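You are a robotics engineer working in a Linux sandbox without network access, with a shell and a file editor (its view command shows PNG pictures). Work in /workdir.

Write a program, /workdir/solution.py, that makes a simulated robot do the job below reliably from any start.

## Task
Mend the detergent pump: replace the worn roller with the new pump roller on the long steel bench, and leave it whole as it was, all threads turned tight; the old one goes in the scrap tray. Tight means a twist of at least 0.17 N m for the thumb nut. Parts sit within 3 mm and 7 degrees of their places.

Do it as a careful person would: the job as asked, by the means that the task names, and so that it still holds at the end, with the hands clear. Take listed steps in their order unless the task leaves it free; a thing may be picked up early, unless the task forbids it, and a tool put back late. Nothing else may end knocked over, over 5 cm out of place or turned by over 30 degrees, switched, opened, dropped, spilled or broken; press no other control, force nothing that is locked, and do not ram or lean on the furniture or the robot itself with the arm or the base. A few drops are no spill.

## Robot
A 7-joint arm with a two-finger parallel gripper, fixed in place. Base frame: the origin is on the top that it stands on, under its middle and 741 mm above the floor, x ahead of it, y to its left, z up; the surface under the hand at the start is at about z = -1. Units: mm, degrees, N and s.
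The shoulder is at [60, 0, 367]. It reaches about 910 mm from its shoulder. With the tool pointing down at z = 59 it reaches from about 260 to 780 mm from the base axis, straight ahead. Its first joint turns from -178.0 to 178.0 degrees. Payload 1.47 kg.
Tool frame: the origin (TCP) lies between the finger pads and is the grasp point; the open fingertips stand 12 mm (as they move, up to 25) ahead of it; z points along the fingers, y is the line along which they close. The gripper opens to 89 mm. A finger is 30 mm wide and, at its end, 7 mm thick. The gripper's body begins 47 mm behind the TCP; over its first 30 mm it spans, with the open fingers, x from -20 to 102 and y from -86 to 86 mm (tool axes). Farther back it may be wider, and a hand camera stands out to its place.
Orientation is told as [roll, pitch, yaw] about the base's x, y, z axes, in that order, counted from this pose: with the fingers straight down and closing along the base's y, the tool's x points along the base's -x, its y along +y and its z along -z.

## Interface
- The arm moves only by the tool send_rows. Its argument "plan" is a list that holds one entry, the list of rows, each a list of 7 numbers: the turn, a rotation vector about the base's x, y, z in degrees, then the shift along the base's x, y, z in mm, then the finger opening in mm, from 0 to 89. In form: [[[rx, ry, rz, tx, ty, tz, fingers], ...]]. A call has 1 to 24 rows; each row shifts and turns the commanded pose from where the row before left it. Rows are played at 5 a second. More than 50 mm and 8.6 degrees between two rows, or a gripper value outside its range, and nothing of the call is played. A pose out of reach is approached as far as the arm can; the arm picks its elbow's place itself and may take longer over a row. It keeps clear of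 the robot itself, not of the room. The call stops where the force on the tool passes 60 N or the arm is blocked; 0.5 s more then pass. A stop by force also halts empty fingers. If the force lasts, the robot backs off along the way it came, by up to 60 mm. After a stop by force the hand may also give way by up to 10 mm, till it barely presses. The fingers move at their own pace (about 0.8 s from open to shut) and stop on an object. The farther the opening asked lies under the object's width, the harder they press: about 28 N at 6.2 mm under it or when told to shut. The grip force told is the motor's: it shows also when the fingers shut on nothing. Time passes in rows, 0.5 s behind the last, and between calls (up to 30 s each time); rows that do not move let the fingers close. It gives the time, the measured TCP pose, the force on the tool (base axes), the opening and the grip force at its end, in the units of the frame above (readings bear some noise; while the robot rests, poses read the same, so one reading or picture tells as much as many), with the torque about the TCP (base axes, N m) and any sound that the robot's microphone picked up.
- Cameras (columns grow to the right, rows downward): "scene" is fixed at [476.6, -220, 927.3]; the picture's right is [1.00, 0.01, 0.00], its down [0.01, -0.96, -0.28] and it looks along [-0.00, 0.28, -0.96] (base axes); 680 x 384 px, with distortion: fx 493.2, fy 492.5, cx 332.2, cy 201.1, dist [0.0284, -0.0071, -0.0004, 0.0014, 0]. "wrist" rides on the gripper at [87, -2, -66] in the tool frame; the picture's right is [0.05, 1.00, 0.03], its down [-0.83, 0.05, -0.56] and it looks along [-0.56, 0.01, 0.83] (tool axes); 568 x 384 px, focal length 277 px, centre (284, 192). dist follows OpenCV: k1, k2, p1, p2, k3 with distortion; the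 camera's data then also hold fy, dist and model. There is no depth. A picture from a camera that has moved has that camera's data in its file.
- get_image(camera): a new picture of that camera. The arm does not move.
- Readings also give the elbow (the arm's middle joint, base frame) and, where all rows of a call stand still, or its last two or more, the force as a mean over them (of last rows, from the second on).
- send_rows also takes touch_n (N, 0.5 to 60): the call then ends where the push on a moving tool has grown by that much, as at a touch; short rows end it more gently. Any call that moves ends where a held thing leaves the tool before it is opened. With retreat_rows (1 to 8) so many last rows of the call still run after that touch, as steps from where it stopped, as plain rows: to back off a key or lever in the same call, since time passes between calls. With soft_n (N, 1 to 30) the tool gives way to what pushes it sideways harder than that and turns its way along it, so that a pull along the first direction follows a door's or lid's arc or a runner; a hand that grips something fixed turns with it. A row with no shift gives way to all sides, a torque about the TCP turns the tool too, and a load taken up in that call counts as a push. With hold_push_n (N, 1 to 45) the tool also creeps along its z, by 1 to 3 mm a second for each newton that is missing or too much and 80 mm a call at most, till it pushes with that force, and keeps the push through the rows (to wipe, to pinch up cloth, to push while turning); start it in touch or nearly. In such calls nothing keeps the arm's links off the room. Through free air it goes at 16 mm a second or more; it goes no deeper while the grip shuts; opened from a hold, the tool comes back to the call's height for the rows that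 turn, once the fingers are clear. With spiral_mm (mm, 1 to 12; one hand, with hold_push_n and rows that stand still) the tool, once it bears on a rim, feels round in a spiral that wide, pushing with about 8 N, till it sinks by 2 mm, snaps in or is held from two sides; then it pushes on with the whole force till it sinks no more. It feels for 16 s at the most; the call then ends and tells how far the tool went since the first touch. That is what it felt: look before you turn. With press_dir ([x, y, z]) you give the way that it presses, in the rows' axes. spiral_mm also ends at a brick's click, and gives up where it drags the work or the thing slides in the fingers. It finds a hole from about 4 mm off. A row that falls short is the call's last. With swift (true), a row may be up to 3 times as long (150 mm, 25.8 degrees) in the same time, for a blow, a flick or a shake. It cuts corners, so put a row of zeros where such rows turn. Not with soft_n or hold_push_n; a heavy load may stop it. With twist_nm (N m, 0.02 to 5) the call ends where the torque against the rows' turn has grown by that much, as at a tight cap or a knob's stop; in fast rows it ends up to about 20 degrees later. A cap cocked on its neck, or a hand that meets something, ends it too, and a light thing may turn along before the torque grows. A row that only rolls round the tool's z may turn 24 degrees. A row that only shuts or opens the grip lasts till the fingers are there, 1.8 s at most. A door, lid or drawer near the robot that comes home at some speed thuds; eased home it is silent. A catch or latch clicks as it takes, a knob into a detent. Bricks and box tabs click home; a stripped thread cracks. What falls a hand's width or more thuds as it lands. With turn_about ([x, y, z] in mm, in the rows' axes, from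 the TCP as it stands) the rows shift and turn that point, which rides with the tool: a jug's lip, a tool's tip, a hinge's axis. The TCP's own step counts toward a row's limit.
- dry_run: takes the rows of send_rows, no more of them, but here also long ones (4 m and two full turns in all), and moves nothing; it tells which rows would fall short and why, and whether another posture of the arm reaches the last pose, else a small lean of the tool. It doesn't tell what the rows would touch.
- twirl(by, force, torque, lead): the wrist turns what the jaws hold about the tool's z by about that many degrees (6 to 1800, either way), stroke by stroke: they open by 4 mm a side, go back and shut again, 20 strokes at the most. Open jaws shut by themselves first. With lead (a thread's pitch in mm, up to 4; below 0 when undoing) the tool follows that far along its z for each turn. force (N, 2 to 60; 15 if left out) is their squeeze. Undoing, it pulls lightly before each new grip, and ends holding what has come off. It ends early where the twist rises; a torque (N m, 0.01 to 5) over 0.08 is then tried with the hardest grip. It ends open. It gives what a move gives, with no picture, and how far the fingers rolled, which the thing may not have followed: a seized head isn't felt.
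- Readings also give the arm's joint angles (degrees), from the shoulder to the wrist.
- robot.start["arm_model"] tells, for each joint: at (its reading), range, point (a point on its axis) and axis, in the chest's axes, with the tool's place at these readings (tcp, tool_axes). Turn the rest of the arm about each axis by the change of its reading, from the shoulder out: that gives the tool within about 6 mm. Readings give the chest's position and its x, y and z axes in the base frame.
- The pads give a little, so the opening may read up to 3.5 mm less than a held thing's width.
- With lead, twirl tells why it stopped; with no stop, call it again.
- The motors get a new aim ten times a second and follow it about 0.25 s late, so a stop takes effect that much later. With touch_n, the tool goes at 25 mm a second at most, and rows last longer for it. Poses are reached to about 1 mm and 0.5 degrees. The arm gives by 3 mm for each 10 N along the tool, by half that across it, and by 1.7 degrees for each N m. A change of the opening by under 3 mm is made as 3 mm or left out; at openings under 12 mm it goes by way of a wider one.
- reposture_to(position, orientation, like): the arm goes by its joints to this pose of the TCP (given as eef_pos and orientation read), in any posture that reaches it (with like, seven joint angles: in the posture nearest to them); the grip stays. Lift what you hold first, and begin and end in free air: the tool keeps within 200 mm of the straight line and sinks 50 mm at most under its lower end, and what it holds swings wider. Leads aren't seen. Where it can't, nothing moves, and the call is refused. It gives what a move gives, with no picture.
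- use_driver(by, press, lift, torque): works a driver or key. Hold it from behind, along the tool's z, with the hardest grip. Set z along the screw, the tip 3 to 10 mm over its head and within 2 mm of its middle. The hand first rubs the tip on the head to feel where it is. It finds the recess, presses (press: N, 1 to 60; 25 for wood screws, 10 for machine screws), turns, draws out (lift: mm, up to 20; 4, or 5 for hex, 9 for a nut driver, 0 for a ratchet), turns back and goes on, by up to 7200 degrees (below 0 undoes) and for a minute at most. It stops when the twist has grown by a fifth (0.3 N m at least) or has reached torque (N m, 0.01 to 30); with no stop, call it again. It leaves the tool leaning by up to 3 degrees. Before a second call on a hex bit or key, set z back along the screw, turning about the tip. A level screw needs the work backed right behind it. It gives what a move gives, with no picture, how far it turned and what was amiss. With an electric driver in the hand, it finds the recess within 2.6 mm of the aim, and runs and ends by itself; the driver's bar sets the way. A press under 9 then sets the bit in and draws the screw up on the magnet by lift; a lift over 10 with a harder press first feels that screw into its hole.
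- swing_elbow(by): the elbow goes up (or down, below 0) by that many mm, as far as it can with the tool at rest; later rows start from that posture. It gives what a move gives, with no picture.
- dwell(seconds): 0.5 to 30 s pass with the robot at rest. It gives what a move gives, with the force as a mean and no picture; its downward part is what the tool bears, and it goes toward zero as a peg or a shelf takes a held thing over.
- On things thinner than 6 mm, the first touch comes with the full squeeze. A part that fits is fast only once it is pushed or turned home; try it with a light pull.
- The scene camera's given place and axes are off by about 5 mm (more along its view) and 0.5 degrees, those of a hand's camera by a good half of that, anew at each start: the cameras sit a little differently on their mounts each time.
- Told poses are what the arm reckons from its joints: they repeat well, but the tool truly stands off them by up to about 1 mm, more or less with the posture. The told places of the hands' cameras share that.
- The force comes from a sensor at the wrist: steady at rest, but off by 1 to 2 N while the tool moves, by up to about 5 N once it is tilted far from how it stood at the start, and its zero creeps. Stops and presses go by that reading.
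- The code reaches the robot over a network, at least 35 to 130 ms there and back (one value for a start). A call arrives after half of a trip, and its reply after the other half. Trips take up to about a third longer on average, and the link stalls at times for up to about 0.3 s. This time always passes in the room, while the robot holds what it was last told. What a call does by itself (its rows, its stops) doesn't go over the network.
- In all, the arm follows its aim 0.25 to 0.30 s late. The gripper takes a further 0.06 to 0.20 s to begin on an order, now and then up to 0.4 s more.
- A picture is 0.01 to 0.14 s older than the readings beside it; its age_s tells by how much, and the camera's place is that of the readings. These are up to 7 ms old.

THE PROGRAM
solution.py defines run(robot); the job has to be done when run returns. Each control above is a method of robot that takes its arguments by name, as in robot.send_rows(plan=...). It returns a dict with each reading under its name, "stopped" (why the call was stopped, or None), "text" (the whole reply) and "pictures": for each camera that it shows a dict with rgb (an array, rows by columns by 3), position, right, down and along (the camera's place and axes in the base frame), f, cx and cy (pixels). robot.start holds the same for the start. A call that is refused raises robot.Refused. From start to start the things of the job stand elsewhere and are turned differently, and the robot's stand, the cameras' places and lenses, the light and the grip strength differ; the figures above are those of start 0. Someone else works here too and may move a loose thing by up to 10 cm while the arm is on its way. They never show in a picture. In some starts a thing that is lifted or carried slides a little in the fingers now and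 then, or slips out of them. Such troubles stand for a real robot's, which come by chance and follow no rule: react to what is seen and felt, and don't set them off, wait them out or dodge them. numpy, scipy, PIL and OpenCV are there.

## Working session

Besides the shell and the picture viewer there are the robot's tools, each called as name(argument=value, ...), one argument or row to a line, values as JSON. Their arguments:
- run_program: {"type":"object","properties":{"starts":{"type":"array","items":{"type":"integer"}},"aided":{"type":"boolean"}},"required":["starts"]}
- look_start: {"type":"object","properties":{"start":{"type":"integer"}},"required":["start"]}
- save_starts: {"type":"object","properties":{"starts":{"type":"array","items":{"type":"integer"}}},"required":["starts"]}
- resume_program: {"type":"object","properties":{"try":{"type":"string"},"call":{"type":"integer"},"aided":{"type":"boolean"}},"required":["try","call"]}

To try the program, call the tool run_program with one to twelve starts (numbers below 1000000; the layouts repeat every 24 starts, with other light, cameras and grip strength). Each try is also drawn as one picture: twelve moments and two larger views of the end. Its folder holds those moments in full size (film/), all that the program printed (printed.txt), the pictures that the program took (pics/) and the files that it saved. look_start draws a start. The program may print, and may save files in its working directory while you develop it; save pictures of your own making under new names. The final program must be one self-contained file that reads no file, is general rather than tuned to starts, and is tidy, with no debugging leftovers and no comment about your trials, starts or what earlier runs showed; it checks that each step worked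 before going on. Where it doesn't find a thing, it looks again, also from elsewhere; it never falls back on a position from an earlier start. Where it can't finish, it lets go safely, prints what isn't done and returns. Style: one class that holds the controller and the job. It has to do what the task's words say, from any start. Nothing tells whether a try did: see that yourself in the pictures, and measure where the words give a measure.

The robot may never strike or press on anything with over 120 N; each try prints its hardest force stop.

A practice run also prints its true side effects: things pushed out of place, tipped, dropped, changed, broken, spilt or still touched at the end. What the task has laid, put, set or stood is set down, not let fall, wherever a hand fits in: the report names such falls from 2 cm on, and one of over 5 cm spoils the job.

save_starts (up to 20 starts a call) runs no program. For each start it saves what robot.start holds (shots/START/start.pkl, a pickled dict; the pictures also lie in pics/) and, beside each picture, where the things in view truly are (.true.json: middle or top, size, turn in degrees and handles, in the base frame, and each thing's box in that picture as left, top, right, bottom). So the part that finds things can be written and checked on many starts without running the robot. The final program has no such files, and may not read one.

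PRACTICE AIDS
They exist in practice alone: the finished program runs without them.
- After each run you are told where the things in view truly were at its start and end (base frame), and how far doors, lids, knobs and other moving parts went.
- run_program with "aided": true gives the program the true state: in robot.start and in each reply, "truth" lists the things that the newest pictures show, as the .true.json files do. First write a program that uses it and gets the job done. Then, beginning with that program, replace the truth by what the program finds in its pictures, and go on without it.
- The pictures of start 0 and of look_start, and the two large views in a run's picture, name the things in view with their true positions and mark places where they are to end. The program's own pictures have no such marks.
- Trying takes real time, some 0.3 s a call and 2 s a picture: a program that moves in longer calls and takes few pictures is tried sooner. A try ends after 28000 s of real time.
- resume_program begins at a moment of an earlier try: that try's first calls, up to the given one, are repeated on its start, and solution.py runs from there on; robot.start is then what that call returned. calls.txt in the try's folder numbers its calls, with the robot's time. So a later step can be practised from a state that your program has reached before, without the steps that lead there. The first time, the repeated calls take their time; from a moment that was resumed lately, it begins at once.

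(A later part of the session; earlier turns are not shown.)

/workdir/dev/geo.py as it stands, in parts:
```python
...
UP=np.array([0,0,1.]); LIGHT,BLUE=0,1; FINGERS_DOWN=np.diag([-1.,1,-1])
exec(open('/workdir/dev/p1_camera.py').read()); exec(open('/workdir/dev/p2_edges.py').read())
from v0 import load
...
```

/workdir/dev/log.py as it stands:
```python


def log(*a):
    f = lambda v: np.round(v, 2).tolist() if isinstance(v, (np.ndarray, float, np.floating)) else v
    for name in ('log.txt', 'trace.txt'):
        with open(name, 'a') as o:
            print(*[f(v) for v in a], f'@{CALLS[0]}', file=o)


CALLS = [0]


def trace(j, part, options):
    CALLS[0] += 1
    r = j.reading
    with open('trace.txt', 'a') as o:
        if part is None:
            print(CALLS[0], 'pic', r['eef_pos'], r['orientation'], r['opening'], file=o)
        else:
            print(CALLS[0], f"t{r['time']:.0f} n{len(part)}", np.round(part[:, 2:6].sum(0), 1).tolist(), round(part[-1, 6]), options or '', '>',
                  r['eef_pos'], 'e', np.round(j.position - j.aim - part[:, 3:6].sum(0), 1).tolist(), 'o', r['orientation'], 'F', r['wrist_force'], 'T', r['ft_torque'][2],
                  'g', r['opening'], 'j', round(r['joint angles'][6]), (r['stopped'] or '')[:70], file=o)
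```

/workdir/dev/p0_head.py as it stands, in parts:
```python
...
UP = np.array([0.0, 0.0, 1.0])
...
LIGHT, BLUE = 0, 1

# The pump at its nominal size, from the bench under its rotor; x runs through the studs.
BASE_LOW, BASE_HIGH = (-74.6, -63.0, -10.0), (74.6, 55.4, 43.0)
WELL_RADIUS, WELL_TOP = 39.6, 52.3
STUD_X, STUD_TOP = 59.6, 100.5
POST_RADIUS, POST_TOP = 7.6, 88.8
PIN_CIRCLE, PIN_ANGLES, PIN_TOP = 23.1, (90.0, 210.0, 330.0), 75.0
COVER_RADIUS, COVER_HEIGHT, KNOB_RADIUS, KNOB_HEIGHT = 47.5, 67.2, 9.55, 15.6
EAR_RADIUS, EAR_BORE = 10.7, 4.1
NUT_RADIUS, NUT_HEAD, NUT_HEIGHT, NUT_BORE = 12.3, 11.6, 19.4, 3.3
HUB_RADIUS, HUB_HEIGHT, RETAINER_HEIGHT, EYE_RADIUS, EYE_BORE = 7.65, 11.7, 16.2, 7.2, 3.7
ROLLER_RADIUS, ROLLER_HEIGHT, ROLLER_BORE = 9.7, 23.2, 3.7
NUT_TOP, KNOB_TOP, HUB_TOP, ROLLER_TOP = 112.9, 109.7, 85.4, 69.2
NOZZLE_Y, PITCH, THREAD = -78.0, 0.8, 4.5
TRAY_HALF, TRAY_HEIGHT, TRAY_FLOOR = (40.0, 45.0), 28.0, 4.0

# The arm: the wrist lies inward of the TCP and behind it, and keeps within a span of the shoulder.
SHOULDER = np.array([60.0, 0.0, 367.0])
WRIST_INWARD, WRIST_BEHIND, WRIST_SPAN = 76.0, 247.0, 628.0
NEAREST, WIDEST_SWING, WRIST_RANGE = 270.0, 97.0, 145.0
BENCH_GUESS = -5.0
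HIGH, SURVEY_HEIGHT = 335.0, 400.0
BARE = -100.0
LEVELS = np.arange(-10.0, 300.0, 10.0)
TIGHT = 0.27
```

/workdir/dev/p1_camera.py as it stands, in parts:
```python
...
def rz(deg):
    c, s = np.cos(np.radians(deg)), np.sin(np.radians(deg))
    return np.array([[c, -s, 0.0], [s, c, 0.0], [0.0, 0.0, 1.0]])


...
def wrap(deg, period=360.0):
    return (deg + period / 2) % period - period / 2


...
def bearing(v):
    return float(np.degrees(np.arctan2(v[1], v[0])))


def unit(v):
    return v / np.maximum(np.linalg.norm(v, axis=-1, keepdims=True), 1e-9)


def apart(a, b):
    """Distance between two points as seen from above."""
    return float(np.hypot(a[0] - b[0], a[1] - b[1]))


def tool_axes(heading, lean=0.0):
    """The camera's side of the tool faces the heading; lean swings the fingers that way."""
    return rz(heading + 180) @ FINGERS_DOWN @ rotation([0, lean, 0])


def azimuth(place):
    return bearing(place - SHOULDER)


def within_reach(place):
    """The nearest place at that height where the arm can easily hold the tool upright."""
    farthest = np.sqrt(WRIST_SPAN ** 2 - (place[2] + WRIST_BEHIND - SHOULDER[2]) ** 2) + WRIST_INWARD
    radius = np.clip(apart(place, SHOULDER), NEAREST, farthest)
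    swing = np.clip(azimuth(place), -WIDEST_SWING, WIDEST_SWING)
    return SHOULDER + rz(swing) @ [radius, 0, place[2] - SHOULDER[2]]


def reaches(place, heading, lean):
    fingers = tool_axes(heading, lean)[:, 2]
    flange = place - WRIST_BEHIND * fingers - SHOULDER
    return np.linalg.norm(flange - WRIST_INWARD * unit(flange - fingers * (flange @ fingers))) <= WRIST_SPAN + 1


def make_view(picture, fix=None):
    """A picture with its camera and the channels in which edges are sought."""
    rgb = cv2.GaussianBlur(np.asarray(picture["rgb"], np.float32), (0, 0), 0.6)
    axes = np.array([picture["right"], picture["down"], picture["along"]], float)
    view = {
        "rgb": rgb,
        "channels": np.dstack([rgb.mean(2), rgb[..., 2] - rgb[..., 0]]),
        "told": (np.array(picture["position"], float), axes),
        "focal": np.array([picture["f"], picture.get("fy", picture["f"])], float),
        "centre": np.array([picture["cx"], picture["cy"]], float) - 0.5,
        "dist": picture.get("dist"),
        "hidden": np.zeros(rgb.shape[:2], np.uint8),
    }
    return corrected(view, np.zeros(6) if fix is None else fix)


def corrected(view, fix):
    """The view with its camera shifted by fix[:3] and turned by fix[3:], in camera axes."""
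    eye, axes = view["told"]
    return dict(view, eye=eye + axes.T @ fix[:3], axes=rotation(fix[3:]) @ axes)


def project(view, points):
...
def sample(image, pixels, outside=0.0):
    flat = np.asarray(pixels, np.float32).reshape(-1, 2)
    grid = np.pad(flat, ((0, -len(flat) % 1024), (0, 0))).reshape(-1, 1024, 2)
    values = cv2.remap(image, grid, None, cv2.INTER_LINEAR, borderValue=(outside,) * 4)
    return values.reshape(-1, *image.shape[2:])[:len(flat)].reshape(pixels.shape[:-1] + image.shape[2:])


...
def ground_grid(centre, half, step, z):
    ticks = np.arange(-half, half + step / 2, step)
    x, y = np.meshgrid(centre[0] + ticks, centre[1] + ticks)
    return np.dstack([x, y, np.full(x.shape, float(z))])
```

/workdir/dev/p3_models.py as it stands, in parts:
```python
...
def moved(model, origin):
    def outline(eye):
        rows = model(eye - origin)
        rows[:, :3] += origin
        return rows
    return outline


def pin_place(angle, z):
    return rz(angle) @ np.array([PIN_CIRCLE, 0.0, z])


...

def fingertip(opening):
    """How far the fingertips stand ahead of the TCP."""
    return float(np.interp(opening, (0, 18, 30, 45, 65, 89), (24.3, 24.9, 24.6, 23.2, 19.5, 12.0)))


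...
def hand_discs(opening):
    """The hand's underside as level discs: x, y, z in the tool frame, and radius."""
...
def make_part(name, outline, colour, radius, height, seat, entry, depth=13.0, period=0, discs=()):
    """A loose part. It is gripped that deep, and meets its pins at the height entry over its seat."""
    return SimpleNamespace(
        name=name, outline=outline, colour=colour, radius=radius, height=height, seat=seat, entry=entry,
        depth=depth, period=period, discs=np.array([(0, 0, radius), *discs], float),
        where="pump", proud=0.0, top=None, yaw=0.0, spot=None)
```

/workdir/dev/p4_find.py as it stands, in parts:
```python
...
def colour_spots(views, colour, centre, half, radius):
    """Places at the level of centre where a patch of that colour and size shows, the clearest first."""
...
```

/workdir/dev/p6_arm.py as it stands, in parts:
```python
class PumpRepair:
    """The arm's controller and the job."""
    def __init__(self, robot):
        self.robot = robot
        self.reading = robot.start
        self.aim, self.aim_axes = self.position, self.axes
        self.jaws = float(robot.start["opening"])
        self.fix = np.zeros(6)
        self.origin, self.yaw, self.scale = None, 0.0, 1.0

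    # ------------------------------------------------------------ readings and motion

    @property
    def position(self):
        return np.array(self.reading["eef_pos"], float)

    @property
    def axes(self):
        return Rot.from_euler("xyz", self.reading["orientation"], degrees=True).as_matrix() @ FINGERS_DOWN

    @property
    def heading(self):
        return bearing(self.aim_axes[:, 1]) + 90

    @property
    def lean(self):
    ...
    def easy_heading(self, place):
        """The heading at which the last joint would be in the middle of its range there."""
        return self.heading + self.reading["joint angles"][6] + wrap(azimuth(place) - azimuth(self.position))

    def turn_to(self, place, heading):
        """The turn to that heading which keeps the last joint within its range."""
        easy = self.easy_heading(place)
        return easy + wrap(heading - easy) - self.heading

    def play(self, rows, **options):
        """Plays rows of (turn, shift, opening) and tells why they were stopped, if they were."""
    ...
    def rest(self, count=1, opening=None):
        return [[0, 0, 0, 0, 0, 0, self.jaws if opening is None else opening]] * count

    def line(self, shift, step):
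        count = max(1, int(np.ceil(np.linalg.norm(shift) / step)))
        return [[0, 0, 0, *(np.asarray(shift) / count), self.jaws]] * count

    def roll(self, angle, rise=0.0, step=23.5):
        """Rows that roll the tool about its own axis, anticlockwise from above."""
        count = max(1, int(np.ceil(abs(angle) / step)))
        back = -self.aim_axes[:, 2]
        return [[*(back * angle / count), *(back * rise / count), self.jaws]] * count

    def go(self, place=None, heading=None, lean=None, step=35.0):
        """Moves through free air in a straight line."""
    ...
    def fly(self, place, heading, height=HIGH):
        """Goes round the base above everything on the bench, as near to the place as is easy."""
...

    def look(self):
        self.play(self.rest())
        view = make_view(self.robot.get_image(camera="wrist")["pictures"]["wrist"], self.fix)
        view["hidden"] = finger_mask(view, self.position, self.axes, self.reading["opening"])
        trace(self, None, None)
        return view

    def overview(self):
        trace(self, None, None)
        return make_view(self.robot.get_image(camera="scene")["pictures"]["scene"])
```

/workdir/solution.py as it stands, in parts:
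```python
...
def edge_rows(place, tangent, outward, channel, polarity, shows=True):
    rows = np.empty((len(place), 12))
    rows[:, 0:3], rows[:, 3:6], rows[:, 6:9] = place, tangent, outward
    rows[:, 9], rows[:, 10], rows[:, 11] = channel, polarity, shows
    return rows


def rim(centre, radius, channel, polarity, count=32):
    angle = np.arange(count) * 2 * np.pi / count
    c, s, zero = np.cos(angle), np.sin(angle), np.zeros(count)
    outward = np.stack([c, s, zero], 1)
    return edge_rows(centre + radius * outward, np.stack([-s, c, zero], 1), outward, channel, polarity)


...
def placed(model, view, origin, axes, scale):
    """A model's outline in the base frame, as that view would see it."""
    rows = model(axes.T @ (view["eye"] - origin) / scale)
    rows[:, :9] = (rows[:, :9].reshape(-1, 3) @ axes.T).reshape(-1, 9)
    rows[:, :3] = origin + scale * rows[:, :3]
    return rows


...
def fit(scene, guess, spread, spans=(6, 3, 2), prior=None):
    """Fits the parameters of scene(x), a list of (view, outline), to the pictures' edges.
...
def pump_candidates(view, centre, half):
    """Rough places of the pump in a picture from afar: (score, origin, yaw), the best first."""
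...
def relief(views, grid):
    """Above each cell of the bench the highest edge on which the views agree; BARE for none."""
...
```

```bash
cd /workdir && python3 - <<'E'
p='/workdir/dev/p0_head.py'; s=open(p).read()
a=s.index('# The pump at its'); b=s.index('# The arm:')
s=s[:a]+'''# The pump at its nominal size, from the bench under its rotor; x runs through the studs.
BASE_LOW, BASE_HIGH, NOZZLE_Y = (-74.6, -63.0, -10.0), (74.6, 55.4, 43.0), -78.0
WELL_RADIUS, WELL_TOP = 39.6, 53.3
STUD_X, STUD_TOP, PITCH, THREAD = 59.6, 100.5, 0.8, 4.4
POST_RADIUS, POST_TOP = 7.6, 88.8
PIN_CIRCLE, PIN_ANGLES, PIN_TOP = 23.1, (90.0, 210.0, 330.0), 75.5
ROLLER_TOP, ROLLER_RADIUS, ROLLER_HEIGHT, ROLLER_BORE = 69.1, 9.7, 23.0, 3.1
HUB_TOP, HUB_RADIUS, HUB_HEIGHT, RETAINER_HEIGHT, EYE_RADIUS, EYE_BORE = 85.5, 7.65, 11.7, 16.5, 7.2, 3.7
KNOB_TOP, KNOB_RADIUS, KNOB_HEIGHT = 110.1, 9.4, 15.5
COVER_RADIUS, COVER_HEIGHT, EAR_RADIUS, EAR_BORE = 47.5, 67.8, 10.7, 4.1
NUT_TOP, NUT_RADIUS, NUT_HEAD, NUT_HEIGHT, NUT_BORE = 113.1, 12.2, 11.5, 19.5, 3.05
TRAY_HALF, TRAY_HEIGHT, TRAY_FLOOR = (40.0, 45.0), 28.0, 4.0

'''+s[b:]
s+="TRIES = 5\n"
open(p,'w').write(s)
p='/workdir/dev/p3_models.py'; s=open(p).read()
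s=s.replace('''def fingertip(''','''def tray_outline(eye):
    rows = []
    for turn in range(4):
        outward, along = rz(90 * turn).T[:2]
        places = TRAY_HALF[turn % 2] * outward + np.outer(np.linspace(-30, 30, 14), along)
        rows.append(edge_rows(places, along, outward, BLUE, -1, (eye - places) @ outward < 0.25 * eye[2]))
    return np.vstack(rows)


def fingertip(''')
open(p,'w').write(s)
p='/workdir/dev/p6_arm.py'; s=open(p).read()
s=s.replace('''        self.origin, self.yaw, self.scale = None, 0.0, 1.0
''','''        self.origin, self.yaw, self.scale = None, 0.0, 1.0
        self.grid = self.relief = self.room = self.tray = self.held = None
        self.offset, self.tilt, self.twist = np.zeros(3), 0.0, 0.0
        self.nuts = [make_part("thumb nut", nut_outline, "black", NUT_RADIUS, NUT_HEIGHT, np.array([x, 0, NUT_TOP]),
                               STUD_TOP + NUT_HEIGHT - NUT_TOP) for x in (STUD_X, -STUD_X)]
        self.cover = make_part("cover", cover_outline, "black", KNOB_RADIUS, COVER_HEIGHT, KNOB_TOP * UP,
                               STUD_TOP - POST_TOP, period=180,
                               discs=[(0, 0, COVER_RADIUS), (STUD_X, 0, EAR_RADIUS), (-STUD_X, 0, EAR_RADIUS)])
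        self.retainer = make_part("retainer", retainer_outline, "orange", HUB_RADIUS, RETAINER_HEIGHT, HUB_TOP * UP,
                                  PIN_TOP - ROLLER_TOP, depth=10.0, period=120,
                                  discs=[(*pin_place(angle, 0)[:2], EYE_RADIUS) for angle in PIN_ANGLES])
        self.worn, self.new = (make_part(name, roller_outline, colour, ROLLER_RADIUS, ROLLER_HEIGHT, None,
                                         PIN_TOP + ROLLER_HEIGHT - ROLLER_TOP)
                               for name, colour in (("worn roller", "orange"), ("new roller", "white")))
        self.new.where = "lost"
        self.parts = [self.cover, self.retainer, *self.nuts, self.worn, self.new]
''')
s=s.replace('''    def look(self):''','''    def approach(self, point, target, heights, touch=6.0):
        """Brings a point of the tool down over a target in legs that each undo the last one's error."""
        for height in heights:
            shift = target + height * UP - (self.position + self.axes @ point)
            if self.play(self.line(shift, 5.0), touch_n=touch):
                raise RuntimeError("something is in the way")

    def lower(self, depth, touch=3.0, step=1.2):
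        """Goes down until something bears the tool; true if it does."""
        return bool(self.play(self.line(-depth * UP, step), touch_n=touch))

    def look(self):''')
open(p,'w').write(s)
E
cat > dev/p7_pump.py <<'E'

    # ------------------------------------------------------------ the pump

    def on_pump(self, point):
        return self.origin + self.scale * rz(self.yaw) @ np.asarray(point, float)

    def pump_models(self):
        """Outlines of the pump and of the parts that show on it now."""
        models = [base_outline]
        models += [moved(nut_outline, nut.seat + nut.proud * UP) for nut in self.nuts if nut.where == "pump"]
        if self.cover.where == "pump":
            return models + [moved(knob_outline, self.cover.seat)]
        if self.retainer.where == "pump":
            return models + [posts_outline, moved(retainer_outline, self.retainer.seat)]
        seats = [pin_place(angle, ROLLER_TOP) for angle in PIN_ANGLES]
        return models + [posts_outline] + [moved(roller_outline, seat) for seat in seats
                                           if "pump" in (self.worn.where, self.new.where)
                                           or apart(seat, self.worn.seat) > 1]

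    def fit_pump(self, view, spans=(6, 4, 2, 2)):
        """Follows the pump's place on the bench; tells how well the picture bears it out."""
        def scene(x):
            return [(view, placed(model, view, x[:3], rz(x[3]), x[4])) for model in models]

        models, known = self.pump_models(), self.room is not None
        spread = [10, 10, 0.01, 5, 1e-4] if known else [10, 10, 5, 5, 0.03]
        x, shares = fit(scene, [*self.origin, self.yaw, self.scale], spread, spans)
        log('pump', np.array(shares), x[:2], x[3])
        return float(np.mean(shares)), x[:3], x[3], x[4]

    def follow_pump(self, view):
        share, *pose = self.fit_pump(view)
        if share > 0.4:
            self.origin, self.yaw, self.scale = pose
        return share > 0.4

    def calibrate(self, views, spans, knob_top=None):
        """Fits the closed pump's place and size and the hand camera's mounting error."""
        def scene(x):
            models = [base_outline, moved(knob_outline, self.cover.seat),
                      *(moved(nut_outline, nut.seat + proud * UP) for nut, proud in zip(self.nuts, x[5:7]))]
            return [(view, placed(model, view, x[:3] - x[4] * KNOB_TOP * UP, rz(x[3]), x[4]))
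                    for view in (corrected(v, x[7:]) for v in views) for model in models]

        guess = np.array([*self.on_pump(KNOB_TOP * UP), self.yaw, self.scale, 0.7, 0.7, *self.fix])
        prior = np.array([*guess[:2], BENCH_GUESS + KNOB_TOP, self.yaw, 1.0, 0.7, 0.7, *np.zeros(6)])
        spread = np.array([10, 10, 6, 5, 0.03, 0.8, 0.8, 2, 2, 4, 0.3, 0.3, 0.3])
        if knob_top is not None:
            guess[7:10] += views[0]["axes"] @ UP * (knob_top - guess[2])
            guess[2], prior[2], spread[2] = knob_top, knob_top, 0.01
        x, shares = fit(scene, guess, spread, spans, prior)
        if np.mean(shares) < 0.5:
            raise RuntimeError("the pictures of the pump do not agree")
        self.origin, self.yaw, self.scale, self.fix = x[:3] - x[4] * KNOB_TOP * UP, x[3], x[4], x[7:]
        self.nuts[0].proud, self.nuts[1].proud = x[5:7]
        log('closed', float(np.mean(shares)), self.origin, self.yaw, str(round(self.scale, 4)), self.fix, x[5:7])

    def spot_pump(self, place):
        """Looks at a place from above; true if the pump is there."""
        self.fly(place, azimuth(place))
        view, before, trials = self.look(), (self.origin, self.yaw), []
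        for _, origin, yaw in pump_candidates(view, self.aim, 330)[:2]:
            for flip in (0, 180):
                self.origin = origin if before[0] is None else np.append(origin[:2], before[0][2])
                self.yaw = yaw + flip
                trials.append(self.fit_pump(view, (10, 8, 5, 3, 2)))
        self.origin, self.yaw = before
        share, *pose = max(trials, key=lambda trial: trial[0], default=(0,))
        if share > 0.5:
            self.origin, self.yaw, self.scale = pose
        return share > 0.5

    def find_pump(self):
        for swing in (0, 40, 80, -40, -80):
            places = [origin for _, origin, _ in pump_candidates(self.overview(), (0, 0), 800)[:2]]
            if any(self.spot_pump(place) for place in places + [rz(swing) @ [600, 0, 0]]):
                return
        raise RuntimeError("the pump was not found")

    def survey(self):
        """Measures the pump from all sides and by touch, and maps what stands around it."""
        self.jaws, self.room = 89.0, None
        self.find_pump()
        far, near, middle = [], [], self.on_pump([0, -60, 0])
        for turn, distance in ((-20, 0), (-70, 20), (-135, 40), (-130, 170), (-95, 160), (-55, 170), (-15, 150),
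                               (25, 160), (65, 150), (105, 130), (135, 150), (125, -20), (70, -20)):
            heading = azimuth(middle) + turn
            self.fly(middle + rz(heading) @ [distance, 0, 0], heading, SURVEY_HEIGHT)
            far.append(self.look())
        self.calibrate(far[::2], (6, 4, 2))
        self.map_bench(far)
        above = self.on_pump((NUT_TOP + 45) * UP)
        for heading in np.linspace(*self.free_arc(above), 4)[::-1]:
            self.travel(above, heading)
            near.append(self.look())
        self.calibrate(near + far[::4], (6, 4, 2))
        self.jaws = 0.0
        self.go(self.on_pump(KNOB_TOP * UP) + 42 * UP, self.yaw)
        if not self.lower(34, 2.5, 1.5):
            raise RuntimeError("the cover's knob was not felt where it was seen")
        knob_top = self.position[2] - fingertip(0)
        self.rise(self.aim[2] + 30)
        self.calibrate(near + far[::4], (3, 2, 2), knob_top)
        far = [corrected(view, self.fix) for view in far]
        self.see_tray(far, self.origin)
        self.see_part(self.new, far, self.origin, 330)
        for part in (self.cover, self.retainer, *self.nuts):
            self.reserve(part)
E
cat > dev/p8_room.py <<'E'

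    # ------------------------------------------------------------ room to move

    def pump_cells(self, margin):
        x, y, _ = np.moveaxis((self.grid - self.origin) @ rz(self.yaw) / self.scale, 2, 0)
        return (np.abs(x) < BASE_HIGH[0] + margin) & (y < BASE_HIGH[1] + margin) & (y > NOZZLE_Y - margin)

    def cells_near(self, place, radius):
        return np.linalg.norm(self.grid[..., :2] - place[:2], axis=2) < radius

    def map_bench(self, views):
        self.grid = ground_grid(self.origin, 420, CELL, self.origin[2])
        self.relief = relief([corrected(view, self.fix) for view in views], self.grid)
        self.relief[self.pump_cells(12)] = BARE
        self.chart()

    def chart(self):
        """Works out, for each level, how far each cell is from whatever reaches that high."""
        heights = self.relief.copy()

        def stamp(cells, height):
            heights[cells] = np.maximum(heights[cells], height)

        stamp(self.pump_cells(0), BASE_HIGH[2] * self.scale)
        for x, radius, top in ((0, COVER_RADIUS, KNOB_TOP - KNOB_HEIGHT), (0, KNOB_RADIUS, KNOB_TOP),
                               (STUD_X, NUT_RADIUS, NUT_TOP), (-STUD_X, NUT_RADIUS, NUT_TOP)):
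            if self.cover.where != "pump":
                top = STUD_TOP if x else HUB_TOP
            stamp(self.cells_near(self.on_pump([x, 0, 0]), radius * self.scale), top * self.scale)
        if self.tray is not None:
            across = np.abs((self.grid - self.tray[0]) @ rz(self.tray[1]))[..., :2]
            stamp(np.all(across < TRAY_HALF, 2), TRAY_HEIGHT)
        for part in self.parts:
            if part.where == "bench" or (part.spot is not None and part is not self.held):
                place, yaw = (part.top, part.yaw) if part.where == "bench" else part.spot
                for x, y, radius in part.discs:
                    stamp(self.cells_near(place + rz(yaw) @ [x, y, 0], radius), part.height)
        self.room = []
        for level in LEVELS:
            taken = ndimage.binary_fill_holes(heights >= level) if level > 45 else heights >= level
            taken[0, 0] = True
            self.room.append(CELL * (ndimage.distance_transform_edt(~taken) - ndimage.distance_transform_edt(taken)))
        self.room = np.minimum.accumulate(np.array(self.room)[::-1])[::-1]
        self.heights = heights

    def clearance(self, places, heading, lean=0.0, load=None, opening=None):
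        """The room left round the hand, the wrist and a carried part, for each place of the TCP."""
        places, axes = np.atleast_2d(places), tool_axes(heading, lean)
        discs = hand_discs(self.jaws if opening is None else opening)
        discs[:, :3] = discs[:, :3] @ axes.T
        load = load or self.held
        if load:
            yaw = heading + (self.twist if load is self.held else 0)
            foot = axes @ self.grip_point(load) - load.height * self.scale * UP
            discs = np.vstack([discs, [(*(foot + rz(yaw) @ [x, y, 0]), r) for x, y, r in load.discs]])
        inward = unit((SHOULDER - places) * [1, 1, 0])[:, None]
        wrist = inward * [[70], [160]] + axes @ [0, 0, -WRIST_BEHIND] + np.outer([-52, -17], UP)
        points = places[:, None] + np.concatenate([np.tile(discs[:, :3], (len(places), 1, 1)), wrist], 1)
        level = np.clip((points[..., 2] - self.origin[2] - 4 - LEVELS[0]) // 10, 0, len(LEVELS) - 1).astype(int)
        cell = np.clip(np.round((points[..., :2] - self.grid[0, 0, :2]) / CELL), 0, len(self.grid) - 1).astype(int)
        return np.min(self.room[level, cell[..., 1], cell[..., 0]] - [*discs[:, 3], 58, 58], 1)

    def best_pose(self, tops, point, liked, costs=0.0, headings=None, leans=range(0, 33, 4), **hand):
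        """Of the ways to bring a point of the tool to one of these places, the one with the most room."""
        tops, poses = np.atleast_2d(tops), []
        easy = np.array([self.easy_heading(top) for top in tops])
        for heading in liked + np.arange(-180, 180, 10) if headings is None else headings:
            open_to = np.abs(wrap(heading - easy)) < WRIST_RANGE
            for lean in leans:
                places = tops - tool_axes(heading, lean) @ point
                usable = open_to & reaches(places, heading, lean)
                if usable.any():
                    room = self.clearance(places, heading, lean, **hand)
                    merit = np.minimum(room, 12) + 0.3 * np.minimum(room, 35) - costs - 1e3 * ~usable
                    merit -= 0.03 * abs(wrap(heading - liked)) + 0.25 * abs(lean)
                    best = merit.argmax()
                    poses.append((merit[best], room[best], tops[best], heading, lean))
                    open_to &= ~usable
        if not poses:
            raise RuntimeError("a place is out of reach")
        _, room, *pose = max(poses, key=lambda pose: pose[0])
        log('pose room', room, rz(-self.yaw) @ (pose[0] - self.origin), wrap(pose[1] - self.yaw), pose[2])
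        return pose

    def free_arc(self, place):
        """The widest range of headings through which the hand can turn there."""
        headings = self.easy_heading(place) + np.arange(-129, 130, 6)
        room = np.array([self.clearance(place, heading)[0] for heading in headings])
        runs = ndimage.label(room >= min(12, np.percentile(room, 50)))[0]
        arc = headings[runs == np.bincount(runs)[1:].argmax() + 1]
        log('arc', arc[-1] - arc[0], room.min())
        return arc[0], arc[-1]

    def travel(self, place, heading, lean=0.0):
        """Goes to a pose by the lowest way that is clear: up, across and down."""
        place = np.array(place, float)
        turn, stages = self.turn_to(place, heading), np.linspace(0, 1, 25)
        for height in np.arange(max(self.aim[2], place[2]), HIGH + 80, 8.0):
            way = [np.append(self.aim[:2] + t * (place - self.aim)[:2], height) for t in stages]
            if height > HIGH or all(self.clearance(point, self.heading + t * turn, self.lean + t * (lean - self.lean)) > 8
                                    for point, t in zip(way, stages)):
                break
        if height > self.aim[2] + 1:
            self.go(way[0] if reaches(way[0], self.heading, self.lean, 10) else within_reach(way[0]))
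        self.go(way[-1] if reaches(way[-1], heading, lean, 10) else within_reach(way[-1]), heading, lean)
        if np.linalg.norm(place - self.aim) > 1:
            self.go(place)

    def reserve(self, part):
        """Picks a free spot of the bench, near the pump, where a part can wait."""
        part.spot = None
        self.chart()
        tops = ground_grid(self.origin, 240, 8.0, self.origin[2] + part.height * self.scale).reshape(-1, 3)
        tops = tops[[apart(top, self.origin) < 240 and apart(within_reach(top), top) < 0.1 for top in tops]]
        costs = 0.1 * np.linalg.norm((tops - self.origin)[:, :2], axis=1)
        if self.new.where == "bench":
            costs += 0.3 * np.maximum(part.discs[:, 2].max() + 60 - np.linalg.norm((tops - self.new.top)[:, :2], axis=1), 0)
        top, heading, _ = self.best_pose(tops, self.grip_point(part), self.yaw, costs, leans=[0], load=part,
                                         opening=self.gape(part))
        part.spot = top, heading + (self.twist if part is self.held else 0)
        self.chart()
E
cat > dev/p9_job.py <<'E'

    # ------------------------------------------------------------ finding loose things

    def see_tray(self, views, centre):
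        for place in colour_spots(views, "red", np.append(centre[:2], self.origin[2] + 20), 330, 42)[:2]:
            def scene(x):
                top = np.append(x[:2], self.origin[2] + TRAY_HEIGHT)
                return [(view, placed(tray_outline, view, top, rz(x[2]), x[3])) for view in views[::3]]

            fits = [fit(scene, [*place[:2], yaw, 1], [8, 8, 15, 0.02], (9, 6, 3, 2)) for yaw in range(0, 180, 30)]
            x, shares = max(fits, key=lambda found: np.mean(found[1]))
            log('tray', x, np.array(shares))
            if np.mean(shares) > 0.55:
                self.tray = np.append(x[:2], self.origin[2] + TRAY_FLOOR), x[2]
                self.chart()
                return True
        return False

    def fit_part(self, part, views, top, yaw, spans):
        def scene(x):
            return [(view, placed(part.outline, view, np.append(x[:2], top[2]), rz(x[2]), self.scale))
                    for view in views]

        x, shares = fit(scene, [*top[:2], yaw], [5, 5, 8 if part.period else 1e-3], spans)
        return float(np.median(shares)), np.append(x[:2], top[2]), x[2]

    def see_part(self, part, views, centre, half):
        """Searches the pictures for a part that stands on the bench."""
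        level = np.append(centre[:2], self.origin[2] + part.height * self.scale)
        for top in colour_spots(views, part.colour, level, half, part.radius)[:8]:
            if any(other is not part and other.where == "bench" and apart(other.top, top) < 12 for other in self.parts):
                continue
            share, top, yaw = max((self.fit_part(part, views, top, yaw, (4, 3, 2))
                                   for yaw in range(0, max(part.period, 1), 12)), key=lambda found: found[0])
            log('see', part.name, share, top, yaw)
            if share > 0.6:
                part.where, part.top, part.yaw = "bench", top, yaw
                self.relief[self.cells_near(top, part.radius + 12) & (self.relief < 60)] = BARE
                self.chart()
                return True
        return False

    def search(self, seen, centre, name):
        """Looks round a place from above, from ever more sides, until seen(views) holds."""
        views = []
        for turn, distance in ((0, -30), (70, 0), (-70, 0), (-130, 120), (-50, 150), (50, 150), (130, 120)):
            heading = azimuth(centre) + turn
            self.fly(centre + rz(heading) @ [distance, 0, 0], heading)
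            views.append(self.look())
            if seen(views[-1:]) or (len(views) > 2 and seen(views)):
                return
        raise RuntimeError(f"the {name} was not found")

    def find_worn_seat(self):
        """Tells the worn roller from the white ones by its colour."""
        for heading in (0, 60, -60):
            self.travel(self.on_pump(rz(heading) @ [-35, 0, NUT_TOP + 35]), self.yaw + heading)
            view = self.look()
            if not self.follow_pump(view):
                continue
            seats = [pin_place(angle, ROLLER_TOP) for angle in PIN_ANGLES]
            rings = [rim(self.on_pump(seat), 6.8, LIGHT, 0)[:, :3] for seat in seats]
            blues = np.array([np.median(sample(view["rgb"], project(view, ring))[:, 2]) for ring in rings])
            log('blues', blues)
            if blues.min() < 0.75 * np.median(blues):
                self.worn.seat = self.new.seat = seats[blues.argmin()]
                return
        raise RuntimeError("no roller looks worn")

    # ------------------------------------------------------------ taking and putting

    def grip_point(self, part):
        """Where a gripped part's top lies in the tool frame."""
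        return np.array([0.0, 0.0, fingertip(2 * part.radius) - part.depth * self.scale])

    def gape(self, part):
        return 2 * part.radius * self.scale + 11

    def holds(self, part):
        return abs(self.reading["opening"] - 2 * part.radius * self.scale) < 4.0

    def grip(self, part):
        self.play(self.rest(1, 0.0))
        if not self.holds(part):
            self.play(self.rest(1, self.gape(part)))
            raise RuntimeError(f"the fingers did not close on the {part.name}")

    def let_go(self, where):
        part, self.held = self.held, None
        part.where, part.top, part.yaw = where, self.position + self.axes @ self.offset, self.heading + self.twist
        self.play(self.rest(1, self.gape(part)))
        self.go(self.aim + 32 * UP, step=12.0)
        self.chart()

    def over_seat(self, part, heading=None):
        """Hovers over a part's seat, clear of the studs, and looks where the pump is."""
        hang = part.height * self.scale - part.depth if self.held else 0
        for _ in range(2):
            above = self.on_pump([*part.seat[:2], max(STUD_TOP, part.seat[2])]) + (37 + hang) * UP
            self.travel(above, self.yaw if heading is None else heading, self.tilt if self.held else 0.0)
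            view = self.look()
            if self.follow_pump(view):
                return view
            self.find_pump()
            self.chart()
        raise RuntimeError("the pump could not be made out")

    def over_part(self, part):
        """Hovers over a part on the bench, turned so that the hand has room, and looks where it is."""
        for _ in range(4):
            if part.where == "lost":
                centre = self.origin if part.top is None else part.top
                self.search(lambda views: self.see_part(part, views, centre, 300), centre, part.name)
            part.where, part.spot = "lost", None
            self.chart()
            _, heading, lean = self.best_pose(part.top, self.grip_point(part), part.yaw if part.period else self.yaw,
                                              opening=self.gape(part))
            self.jaws = self.gape(part) + 16
            self.travel(part.top + 26 * UP - tool_axes(heading, lean) @ self.grip_point(part), heading, lean)
            share, top, yaw = self.fit_part(part, [self.look()], part.top, part.yaw, (8, 5, 3, 2))
            log('over', part.name, share, top - part.top, yaw - part.yaw)
            if share > 0.5:
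                part.where, part.top, part.yaw = "bench", top, yaw
                return
        raise RuntimeError(f"the {part.name} could not be made out")

    def close_in(self, part):
        """Brings the open fingers round a part."""
        self.jaws = self.gape(part) + 16
        if part.where == "pump":
            self.over_seat(part)
            part.top, part.yaw = self.on_pump(part.seat + part.proud * UP), self.yaw
        else:
            self.over_part(part)
        self.play(self.rest(1, self.gape(part)))
        self.approach(self.grip_point(part), part.top, (17, 5, 0))

    def note_grip(self, part):
        self.held, part.where = part, "hand"
        self.offset = self.axes.T @ (part.top - self.position) * [1, 0, 1]
        self.tilt, self.twist = self.lean, part.yaw - self.heading

    def take(self, part):
        self.close_in(part)
        self.grip(part)
        seated = part.where == "pump"
        self.note_grip(part)
        self.check_grip(self.look())
        if self.play(self.line((part.entry + 5 if seated else 10) * UP, 2.5), touch_n=30.0):
            raise RuntimeError(f"the {part.name} does not come up")
        self.chart()

    def check_grip(self, view):
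        """Sees how the held part sits in the fingers."""
        part = self.held
        if not self.holds(part):
            raise RuntimeError(f"the {part.name} is no longer held")

        def scene(x):
            axes = self.axes @ tool_axes(0, x[3]).T @ rz(x[4])
            return [(view, placed(part.outline, view, self.position + self.axes @ x[:3], axes, self.scale))]

        x, shares = fit(scene, [*self.offset, self.tilt, self.twist], [2, 1, 2, 3, 3 if part.period else 1e-3], (8, 5, 3, 2))
        log('grip', part.name, shares[0], self.offset, 'free', x[:3] - self.offset, x[3] - self.tilt, x[4] - self.twist)
        x, shares = fit(scene, [*self.offset, self.tilt, self.twist], [2, 1, 0.01, 0.01, 3 if part.period else 1e-3], (5, 3, 2))
        log('     bound', shares[0], x[:2] - self.offset[:2], x[4] - self.twist)
        self.offset, self.twist = x[:3], x[4]

    def set_down(self, top, heading, lean, clear):
        """Lowers the held part until it stands with its top at that place."""
        self.travel(top + clear * UP - tool_axes(heading, lean) @ self.offset, heading, lean)
        self.approach(self.offset, top, (8,), touch=3.0)
        touched = self.lower(16)
        log('set', self.held.name, self.position + self.axes @ self.offset - top)
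        if not (touched and self.holds(self.held)):
            raise RuntimeError(f"the {self.held.name} did not come to stand")

    def park(self, part):
        top, yaw = part.spot
        self.set_down(top, yaw - self.twist if part.period else yaw, self.tilt, 35)
        self.let_go("bench")

    def scrap(self, part):
        """Stands a part in the tray, after a last look at where the tray is."""
        for _ in range(4):
            if self.tray is None:
                self.search(lambda views: self.see_tray(views, self.origin), self.origin, "scrap tray")
            middle = self.tray[0]
            tops = ground_grid(middle, 7, 7, middle[2] + part.height * self.scale).reshape(-1, 3)
            top, heading, lean = self.best_pose(tops, self.offset, azimuth(middle), opening=self.gape(part))
            self.travel(within_reach(middle + rz(heading) @ [-50, 0, 190]), heading)
            if not self.see_tray([self.look()], middle):
                self.tray = None
            elif apart(self.tray[0], middle) < 5:
                self.set_down(top, heading, lean, 40)
                self.let_go("tray")
                return
        raise RuntimeError("the scrap tray could not be made out")

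    def seat(self, part, rest=0.0):
        """Feeds the held part onto its pins or stud until it lies that high over its seat."""
        heading = self.yaw - (wrap(self.twist, part.period) if part.period else 0)
        self.check_grip(self.over_seat(part, heading))
        if part.period:
            self.go(heading=self.heading - wrap(bearing(self.axes[:, 1]) + 90 + self.twist - self.yaw, part.period))
        home, entry = self.on_pump(part.seat), part.entry * self.scale
        self.approach(self.offset, home, (entry + 14, entry + 7))
        for nudge in [0 * UP] + [rz(angle) @ [radius, 0, 0] for radius in (1.2, 2.2) for angle in range(0, 360, 60)]:
            self.approach(self.offset, home + nudge, (entry + 3,))
            self.lower(entry + 6 - rest)
            error = self.position + self.axes @ self.offset - home
            log('seat', part.name, error, np.array(self.reading['wrist_force']))
            if rest + 1.0 < error[2] < entry - 2:
                self.lower(error[2] - rest + 6, touch=15.0)
                error = self.position + self.axes @ self.offset - home
                log('pushed', error, np.array(self.reading['wrist_force']))
            if not self.holds(part):
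                break
            if error[2] < rest + 1.3:
                return error[2]
            self.go(self.aim + (entry + 6 - error[2]) * UP, step=4.0)
        raise RuntimeError(f"the {part.name} did not go into its place")

    def put_back(self, part):
        self.seat(part)
        self.let_go("pump")
        share, top, yaw = self.fit_part(part, [self.over_seat(part)], self.on_pump(part.seat), self.yaw, (4, 2))
        log('in place', part.name, share, top - self.on_pump(part.seat), yaw - self.yaw)

    # ------------------------------------------------------------ the thumb nuts

    def regrip(self, nut, heading):
        """Opens, swings back to that heading and grips the nut again."""
        rise = self.on_pump(nut.seat)[2] + nut.proud + self.grip_point(nut)[2] - self.position[2]
        self.jaws = self.gape(nut) - 3
        if self.play(self.rest() + self.roll(heading - self.heading_near(heading), rise)):
            raise RuntimeError("the hand could not swing back")
        self.grip(nut)

    def unscrew(self, nut):
        self.close_in(nut)
        low, high = self.free_arc(self.aim)
        turned = 0.0
        while turned < 360 * (THREAD / PITCH + 5):
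            self.regrip(nut, low)
            rise = min(PITCH * (high - low) / 360, THREAD + 0.2 - nut.proud)
            if turned:
                stopped = self.play(self.roll(high - low, rise))
            else:
                stopped = self.play(self.line(-PRESS * UP, 2.0) + self.roll(40, step=8.0)
                                    + self.roll(high - low - 40, PRESS + rise))
            if stopped:
                raise RuntimeError("a thumb nut does not turn")
            turned += high - low
            nut.proud += rise
            if nut.proud > THREAD:
                start = self.aim
                if not self.play(self.line(7 * UP, 0.7), touch_n=3.0):
                    log('off after', turned)
                    nut.top = self.position + self.axes @ self.grip_point(nut)
                    self.note_grip(nut)
                    self.chart()
                    self.check_grip(self.look())
                    return
                self.go(start)
        raise RuntimeError("a thumb nut does not come off")

    def tighten(self, nut, high):
        """Turns a nut slowly, pressing the pump down, until it is tight; tells the twist reached."""
        self.regrip(nut, high)
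        self.play(self.line(-PRESS * UP, 2.0) + self.rest(2))
        twists = []
        while len(twists) < 14 and max(twists, default=0) < TIGHT:
            self.play(self.roll(-3.0, step=1.5))
            twists.append(self.reading["ft_torque"][2])
        log('tighten', np.array(twists), self.reading['wrist_force'])
        self.play(self.line(PRESS * UP, 4.0))
        return max(twists)

    def screw(self, nut):
        nut.proud = self.seat(nut, THREAD + 0.3)
        low, high = self.free_arc(self.aim)
        self.held, nut.where = None, "pump"
        turned = 0.0
        while turned < 360 * (THREAD / PITCH + 4):
            angle = -self.turn_to(self.aim, low)
            press, step = (PRESS, 11.0) if turned + angle > 360 * 4.4 else (0.7, 23.5)
            feed = min(PITCH * angle / 360, nut.proud)
            self.play(self.line(-press * UP, 2.0))
            stopped = self.play(self.roll(-angle, -feed, step), twist_nm=0.08)
            turned += angle + self.turn_to(self.aim, low)
            nut.proud -= feed
            if stopped:
                log('twist stop after', turned)
                if self.tighten(nut, high - 60) >= TIGHT:
                    break
            self.regrip(nut, high)
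        else:
            raise RuntimeError("a thumb nut does not get tight")
        nut.proud = 0.0
        self.play(self.rest(1, self.gape(nut)))
        self.go(self.aim + 25 * UP, step=12.0)
        self.play(self.rest(1, 0.0))
        self.lower(20)
        log('nut top', self.position - fingertip(0) * UP - self.on_pump(nut.seat))
        self.go(self.aim + 25 * UP, step=12.0)

    # ------------------------------------------------------------ the job

    def run(self):
        self.survey()
        np.savez_compressed('map.npz', h=self.heights, yaw=self.yaw)
        for nut in self.nuts:
            self.unscrew(nut)
            self.park(nut)
        for part in (self.cover, self.retainer):
            self.take(part)
            self.park(part)
        self.find_worn_seat()
        self.take(self.worn)
        self.scrap(self.worn)
        for part in (self.new, self.retainer, self.cover):
            self.take(part)
            self.put_back(part)
        for nut in self.nuts[::-1]:
            self.take(nut)
            self.screw(nut)
        self.fly(self.origin, self.yaw)


def run(robot):
    PumpRepair(robot).run()
E
python3 - <<'E'
p='/workdir/dev/p9_job.py'; s=open(p).read()
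s=s.replace("self.roll(heading - self.heading_near(heading), rise)","self.roll(self.turn_to(self.aim, heading), rise)")
open(p,'w').write(s)
p='/workdir/dev/p1_camera.py'; s=open(p).read()
a=s.index('def reaches'); b=s.index('def make_view')
s=s[:a]+'''def reaches(places, heading, lean, stretch=1.0):
    fingers = tool_axes(heading, lean)[:, 2]
    flange = places - WRIST_BEHIND * fingers - SHOULDER
    wrist = flange - WRIST_INWARD * unit(flange - np.multiply.outer(flange @ fingers, fingers))
    return np.linalg.norm(wrist, axis=-1) <= WRIST_SPAN + stretch


'''+s[b:]
open(p,'w').write(s)
E
echo "CELL, PRESS = 3.0, 3.8" >> dev/p0_head.py
cat > dev/mk.sh <<'E'
cd /workdir && cat dev/p?_*.py dev/log.py > solution.py && python3 -c "exec(open('solution.py').read())"
E
sh dev/mk.sh; python3 -m pyflakes solution.py 2>&1 | head
```

```text
python3.13: No module named pyflakes
```

run_program(
  starts=[0],
  aided=true,
)

```text
start 0: the program ran to its end; ended at 774 s after 522 calls; force stops 0; side effects: none; picture: runs/011_start0/film.png
truly, at the start (base frame, mm): pump roller middle [280.0, 119.0, 10.0], turned 138.0 degrees; pump roller middle [493.0, 58.0, 56.0], turned -22.0 degrees; pump roller middle [487.0, 97.0, 56.0], turned -22.0 degrees; roller retainer middle [481.0, 81.0, 76.0], turned -22.0 degrees; pump cover middle [479.0, 76.0, 75.0], turned -22.0 degrees; thumb nut middle [424.0, 98.0, 102.0], turned 1.0 degrees; thumb nut middle [534.0, 54.0, 102.0], turned 7.0 degrees; worn roller middle [456.0, 73.0, 56.0], turned -22.0 degrees; scrap tray top [629.0, 10.0, 3.0], turned -10.0 degrees
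truly, at the end (base frame, mm): pump roller middle [456.0, 72.0, 56.0], turned 125.0 degrees; pump roller middle [493.0, 57.0, 56.0], turned -22.0 degrees; pump roller middle [487.0, 96.0, 56.0], turned -22.0 degrees; roller retainer middle [481.0, 81.0, 76.0], turned -22.0 degrees; pump cover middle [479.0, 75.0, 75.0], turned -22.0 degrees; thumb nut middle [424.0, 97.0, 101.0], turned -116.0 degrees; thumb nut middle [533.0, 53.0, 101.0], turned -125.0 degrees; worn roller middle [622.0, 17.0, 14.0], turned 1.0 degrees; scrap tray top [629.0, 10.0, 3.0], turned -10.0 degrees; detergent pump middle [475.0, 66.0, 49.0], turned -22.0 degrees; leaflet middle [541.0, 307.0, 131.0], turned -14.0 degrees; scrap tray middle [629.0, 10.0, 13.0], turned -10.0 degrees; pivot pin middle [280.0, 246.0, 5.0], turned -104.0 degrees; pizza box left back ear middle [742.0, 20.0, 0.0], turned to 0.0 degrees (shut 90.0, open 0.0); pizza box left side middle [716.0, -85.0, 0.0], turned to 0.0 degrees (shut 90.0, open 0.0); draw lever middle [202.0, 217.0, 31.0], turned -11.0 degrees
truly, parts that move: pizza box left front ear turns from 90 (shut) to 0 (open) degrees: 0 at the start, 0 to 0 on the way, 0 at the end; pizza box left side turns from 90 (shut) to 0 (open) degrees: 0 at the start, 0 to 0 on the way, 0 at the end; pizza box left back ear turns from 90 (shut) to 0 (open) degrees: 0 at the start, 0 to 0 on the way, 0 at the end; pizza box left lid wing turns from 90 (shut) to 0 (open) degrees: 0 at the start, 0 to 0 on the way, 0 at the end; pizza box front wall turns from 90 (shut) to 0 (open) degrees: -0 at the start, -0 to -0 on the way, -0 at the end; pizza box lid turns from 90 (shut) to 0 (open) degrees: 0 at the start, 0 to 0 on the way, 0 at the end; pizza box back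 wall turns from 90 (shut) to 0 (open) degrees: -0 at the start, -0 to -0 on the way, -0 at the end
```

```bash
cd /workdir && cp -r dev /tmp/dev_011; cut -c1-170 runs/011_start0/log.txt
```

```text
pump [0.94, 0.98, 0.97, 0.8] [480.74, 75.91] 337.91 @5
pump [0.55, 0.97, 0.98, 0.8] [480.83, 76.01] 517.93 @5
closed 0.9 [479.15, 75.79, -4.04] 338.15 0.9929 [0.89, 1.11, 3.2, -0.08, 0.17, 0.23] [0.75, 0.87] @44
arc 258.0 108.54 @44
closed 0.84 [478.96, 75.83, -4.09] 338.2 0.9925 [1.02, 1.51, 3.41, -0.14, 0.17, 0.28] [0.63, 0.65] @57
closed 0.85 [478.96, 75.83, -0.86] 338.2 0.9924 [0.93, 3.29, 0.76, -0.14, 0.17, 0.28] [0.62, 0.64] @60
tray [629.02, 9.4, -9.63, 1.0] [0.0, 1.0, 1.0, 1.0, 1.0] @60
see new roller 0.97 [280.23, 119.52, 21.96] 0.0 @60
pose room 35.04 [11.88, -158.96, 67.28] 0.0 0 @60
pose room 24.11 [108.45, 95.07, 16.37] 10.0 0 @60
pose room 35.0 [136.67, -126.28, 19.35] 0.0 0 @60
pose room 21.0 [-127.76, 60.91, 19.35] 20.0 0 @60
pump [0.8, 0.72, 0.58, 0.82] [478.83, 75.74] 338.18 @64
arc 96.0 -23.0 @68
off after 1728.0 @123
grip thumb nut 0.52 [0.0, 0.0, 11.84] free [-0.79, 0.17, 0.06] -2.45 -0.0 @125
     bound 0.4 [-0.07, 0.18] 0.0 @125
set thumb nut [-0.8, -0.09, -1.63] @130
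pump [0.8, 0.84, 0.88] [478.78, 75.38] 337.76 @136
arc 90.0 -20.0 @140
off after 1710.0 @198
grip thumb nut 0.64 [0.0, 0.0, 11.84] free [-1.03, -0.36, -0.91] -3.25 0.0 @200
     bound 0.61 [-1.1, -0.02] 0.0 @200
set thumb nut [-0.04, 0.29, -1.13] @205
pump [0.71, 0.89] [478.77, 75.38] 337.91 @212
grip cover 0.63 [-0.71, 0.0, 12.6] free [0.09, 0.02, 0.29] 0.65 0.01 @219
     bound 0.62 [0.14, -0.02] 0.14 @219
set cover [-0.09, 0.3, -0.32] @225
pump [0.83, 0.74, 0.85] [478.7, 75.46] 337.95 @231
grip retainer 0.78 [-0.11, 0.0, 15.11] free [-0.24, 0.21, 0.06] 0.2 0.19 @238
     bound 0.79 [-0.16, 0.18] 0.06 @238
set retainer [0.22, 0.33, -0.22] @244
pump [0.94, 1.0, 0.72, 0.74, 0.75] [479.05, 75.32] 337.92 @250
blues [137.05999755859375, 36.4900016784668, 124.01000213623047] @250
pump [0.89, 1.0, 0.79, 0.83, 0.67] [479.12, 75.34] 337.95 @254
grip worn roller 0.69 [-0.05, 0.0, 12.49] free [-0.16, 0.06, -0.27] 1.2 0.0 @261
     bound 0.64 [-0.49, -0.04] 0.0 @261
pose room -51.38 [154.58, -0.97, 26.82] 23.0 0 @262
tray [628.88, 9.41, -9.62, 1.0] [1.0] @266
set worn roller [0.03, -0.04, -0.05] @270
pose room 2.82 [-200.92, -33.73, 22.82] 10.0 0 @272
over new roller 0.87 [-0.43, -0.41, 0.0] 0.0 @277
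grip new roller 0.91 [0.53, 0.0, 11.54] free [-0.06, -0.27, -0.24] 1.55 -0.0 @284
     bound 0.89 [-0.39, -0.31] -0.0 @284
pump [0.89, 0.16, 0.77, 0.74] [479.15, 75.28] 337.99 @289
grip new roller 0.59 [0.14, -0.31, 11.54] free [-0.06, 0.21, -0.12] -3.13 -0.0 @289
     bound 0.82 [0.97, 0.3] -0.0 @289
seat new roller [0.15, 0.33, 0.04] [0.3, 0.2, 0.5] @294
pump [0.85, 1.0, 0.8, 0.75, 0.71] [479.01, 75.54] 337.97 @300
in place new roller 0.83 [0.13, 0.46, 0.0] 0.0 @300
pose room 29.1 [107.99, 96.15, 16.15] 30.23 0 @300
over retainer 0.78 [0.34, 0.17, 0.0] 0.35 @304
grip retainer 0.77 [-0.18, -0.0, 15.51] free [-1.02, -0.13, 0.71] 0.03 0.1 @311
     bound 0.7 [-0.39, -0.15] 0.48 @311
pump [0.86, 0.03, 0.85, 0.66, 0.8] [478.92, 75.34] 338.02 @316
grip retainer 0.8 [-0.57, -0.15, 15.51] free [0.11, 0.18, 0.17] -0.43 -0.61 @316
     bound 0.79 [0.32, 0.25] -0.37 @316
seat retainer [0.55, -0.1, 4.8] [0.4, 0.1, 0.0] @321
seat retainer [1.25, -0.4, 5.3] [-0.1, 0.3, 0.0] @324
seat retainer [0.85, 1.2, 5.5] [0.5, 0.0, 0.0] @327
seat retainer [-0.25, 0.57, 4.9] [0.4, -0.5, 0.1] @330
seat retainer [0.37, -0.13, -0.0] [0.3, 0.1, 0.4] @333
pump [0.79, 0.64, 0.8] [478.33, 75.52] 337.92 @339
in place retainer 0.82 [-0.12, -0.01, 0.0] 0.1 @339
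pose room 59.88 [12.92, -158.13, 66.96] 0.28 0 @339
over cover 0.78 [0.32, -0.14, 0.0] -0.27 @343
grip cover 0.75 [-0.51, -0.0, 11.3] free [-0.08, -0.18, 0.14] -0.1 -0.31 @350
     bound 0.77 [-0.02, -0.21] -0.34 @350
pump [0.9, 0.85, 0.67] [478.71, 75.49] 337.95 @355
grip cover 0.72 [-0.54, -0.21, 11.3] free [-0.14, 0.1, -0.18] -0.37 -0.14 @355
     bound 0.74 [-0.03, 0.12] -0.24 @355
seat cover [0.11, 0.2, -0.2] [0.9, 0.1, 0.1] @360
pump [0.74, 0.88] [478.63, 75.54] 337.92 @366
in place cover 0.74 [-0.05, 0.12, 0.0] 0.45 @366
pose room 21.0 [-128.01, 60.93, 18.22] 20.0 0 @366
over thumb nut 0.84 [0.57, -0.22, 0.0] 0.0 @370
grip thumb nut 0.54 [-0.71, -0.0, 11.04] free [-1.04, -0.32, -0.4] -2.87 0.0 @377
     bound 0.44 [-0.67, -0.01] 0.0 @377
pump [0.8, 0.88] [478.38, 75.45] 338.16 @382
grip thumb nut 0.51 [-1.38, -0.01, 11.04] free [-0.59, -0.33, -0.37] -2.07 0.0 @382
     bound 0.47 [-1.03, -0.4] 0.0 @382
seat thumb nut [0.72, 0.05, 5.68] [0.6, 0.0, 0.4] @386
arc 258.0 -23.02 @386
twist stop after 2151.12 @420
tighten [0.12, 0.13, 0.19, 0.2, 0.23, 0.17, 0.19, 0.17, 0.13, 0.17, 0.2, 0.19, 0.33] [-1.0, -0.9, 3.9] @436
nut top [0.43, 1.55, -1.18] @441
pose room 35.0 [136.44, -126.01, 17.72] 0.0 0 @442
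over thumb nut 0.7 [0.51, -0.1, 0.0] 0.0 @446
grip thumb nut 0.64 [-0.42, -0.0, 12.14] free [-0.61, 0.19, -0.45] -2.21 0.0 @453
     bound 0.45 [-0.56, -0.08] 0.0 @453
pump [0.7, 0.78, 0.4] [478.07, 75.21] 338.08 @458
grip thumb nut 0.55 [-0.97, -0.08, 12.14] free [-0.38, 0.03, -0.29] -2.24 0.0 @458
     bound 0.44 [-1.18, -0.3] -0.0 @458
seat thumb nut [0.81, 0.39, 5.18] [0.6, 0.1, 0.3] @462
arc 258.0 -21.69 @462
twist stop after 2186.86 @500
tighten [0.1, 0.1, 0.06, 0.12, 0.12, 0.11, 0.17, 0.18, 0.19, 0.22, 0.27] [-8.6, 0.7, 9.5] @514
nut top [1.86, -2.23, -1.18] @519
```

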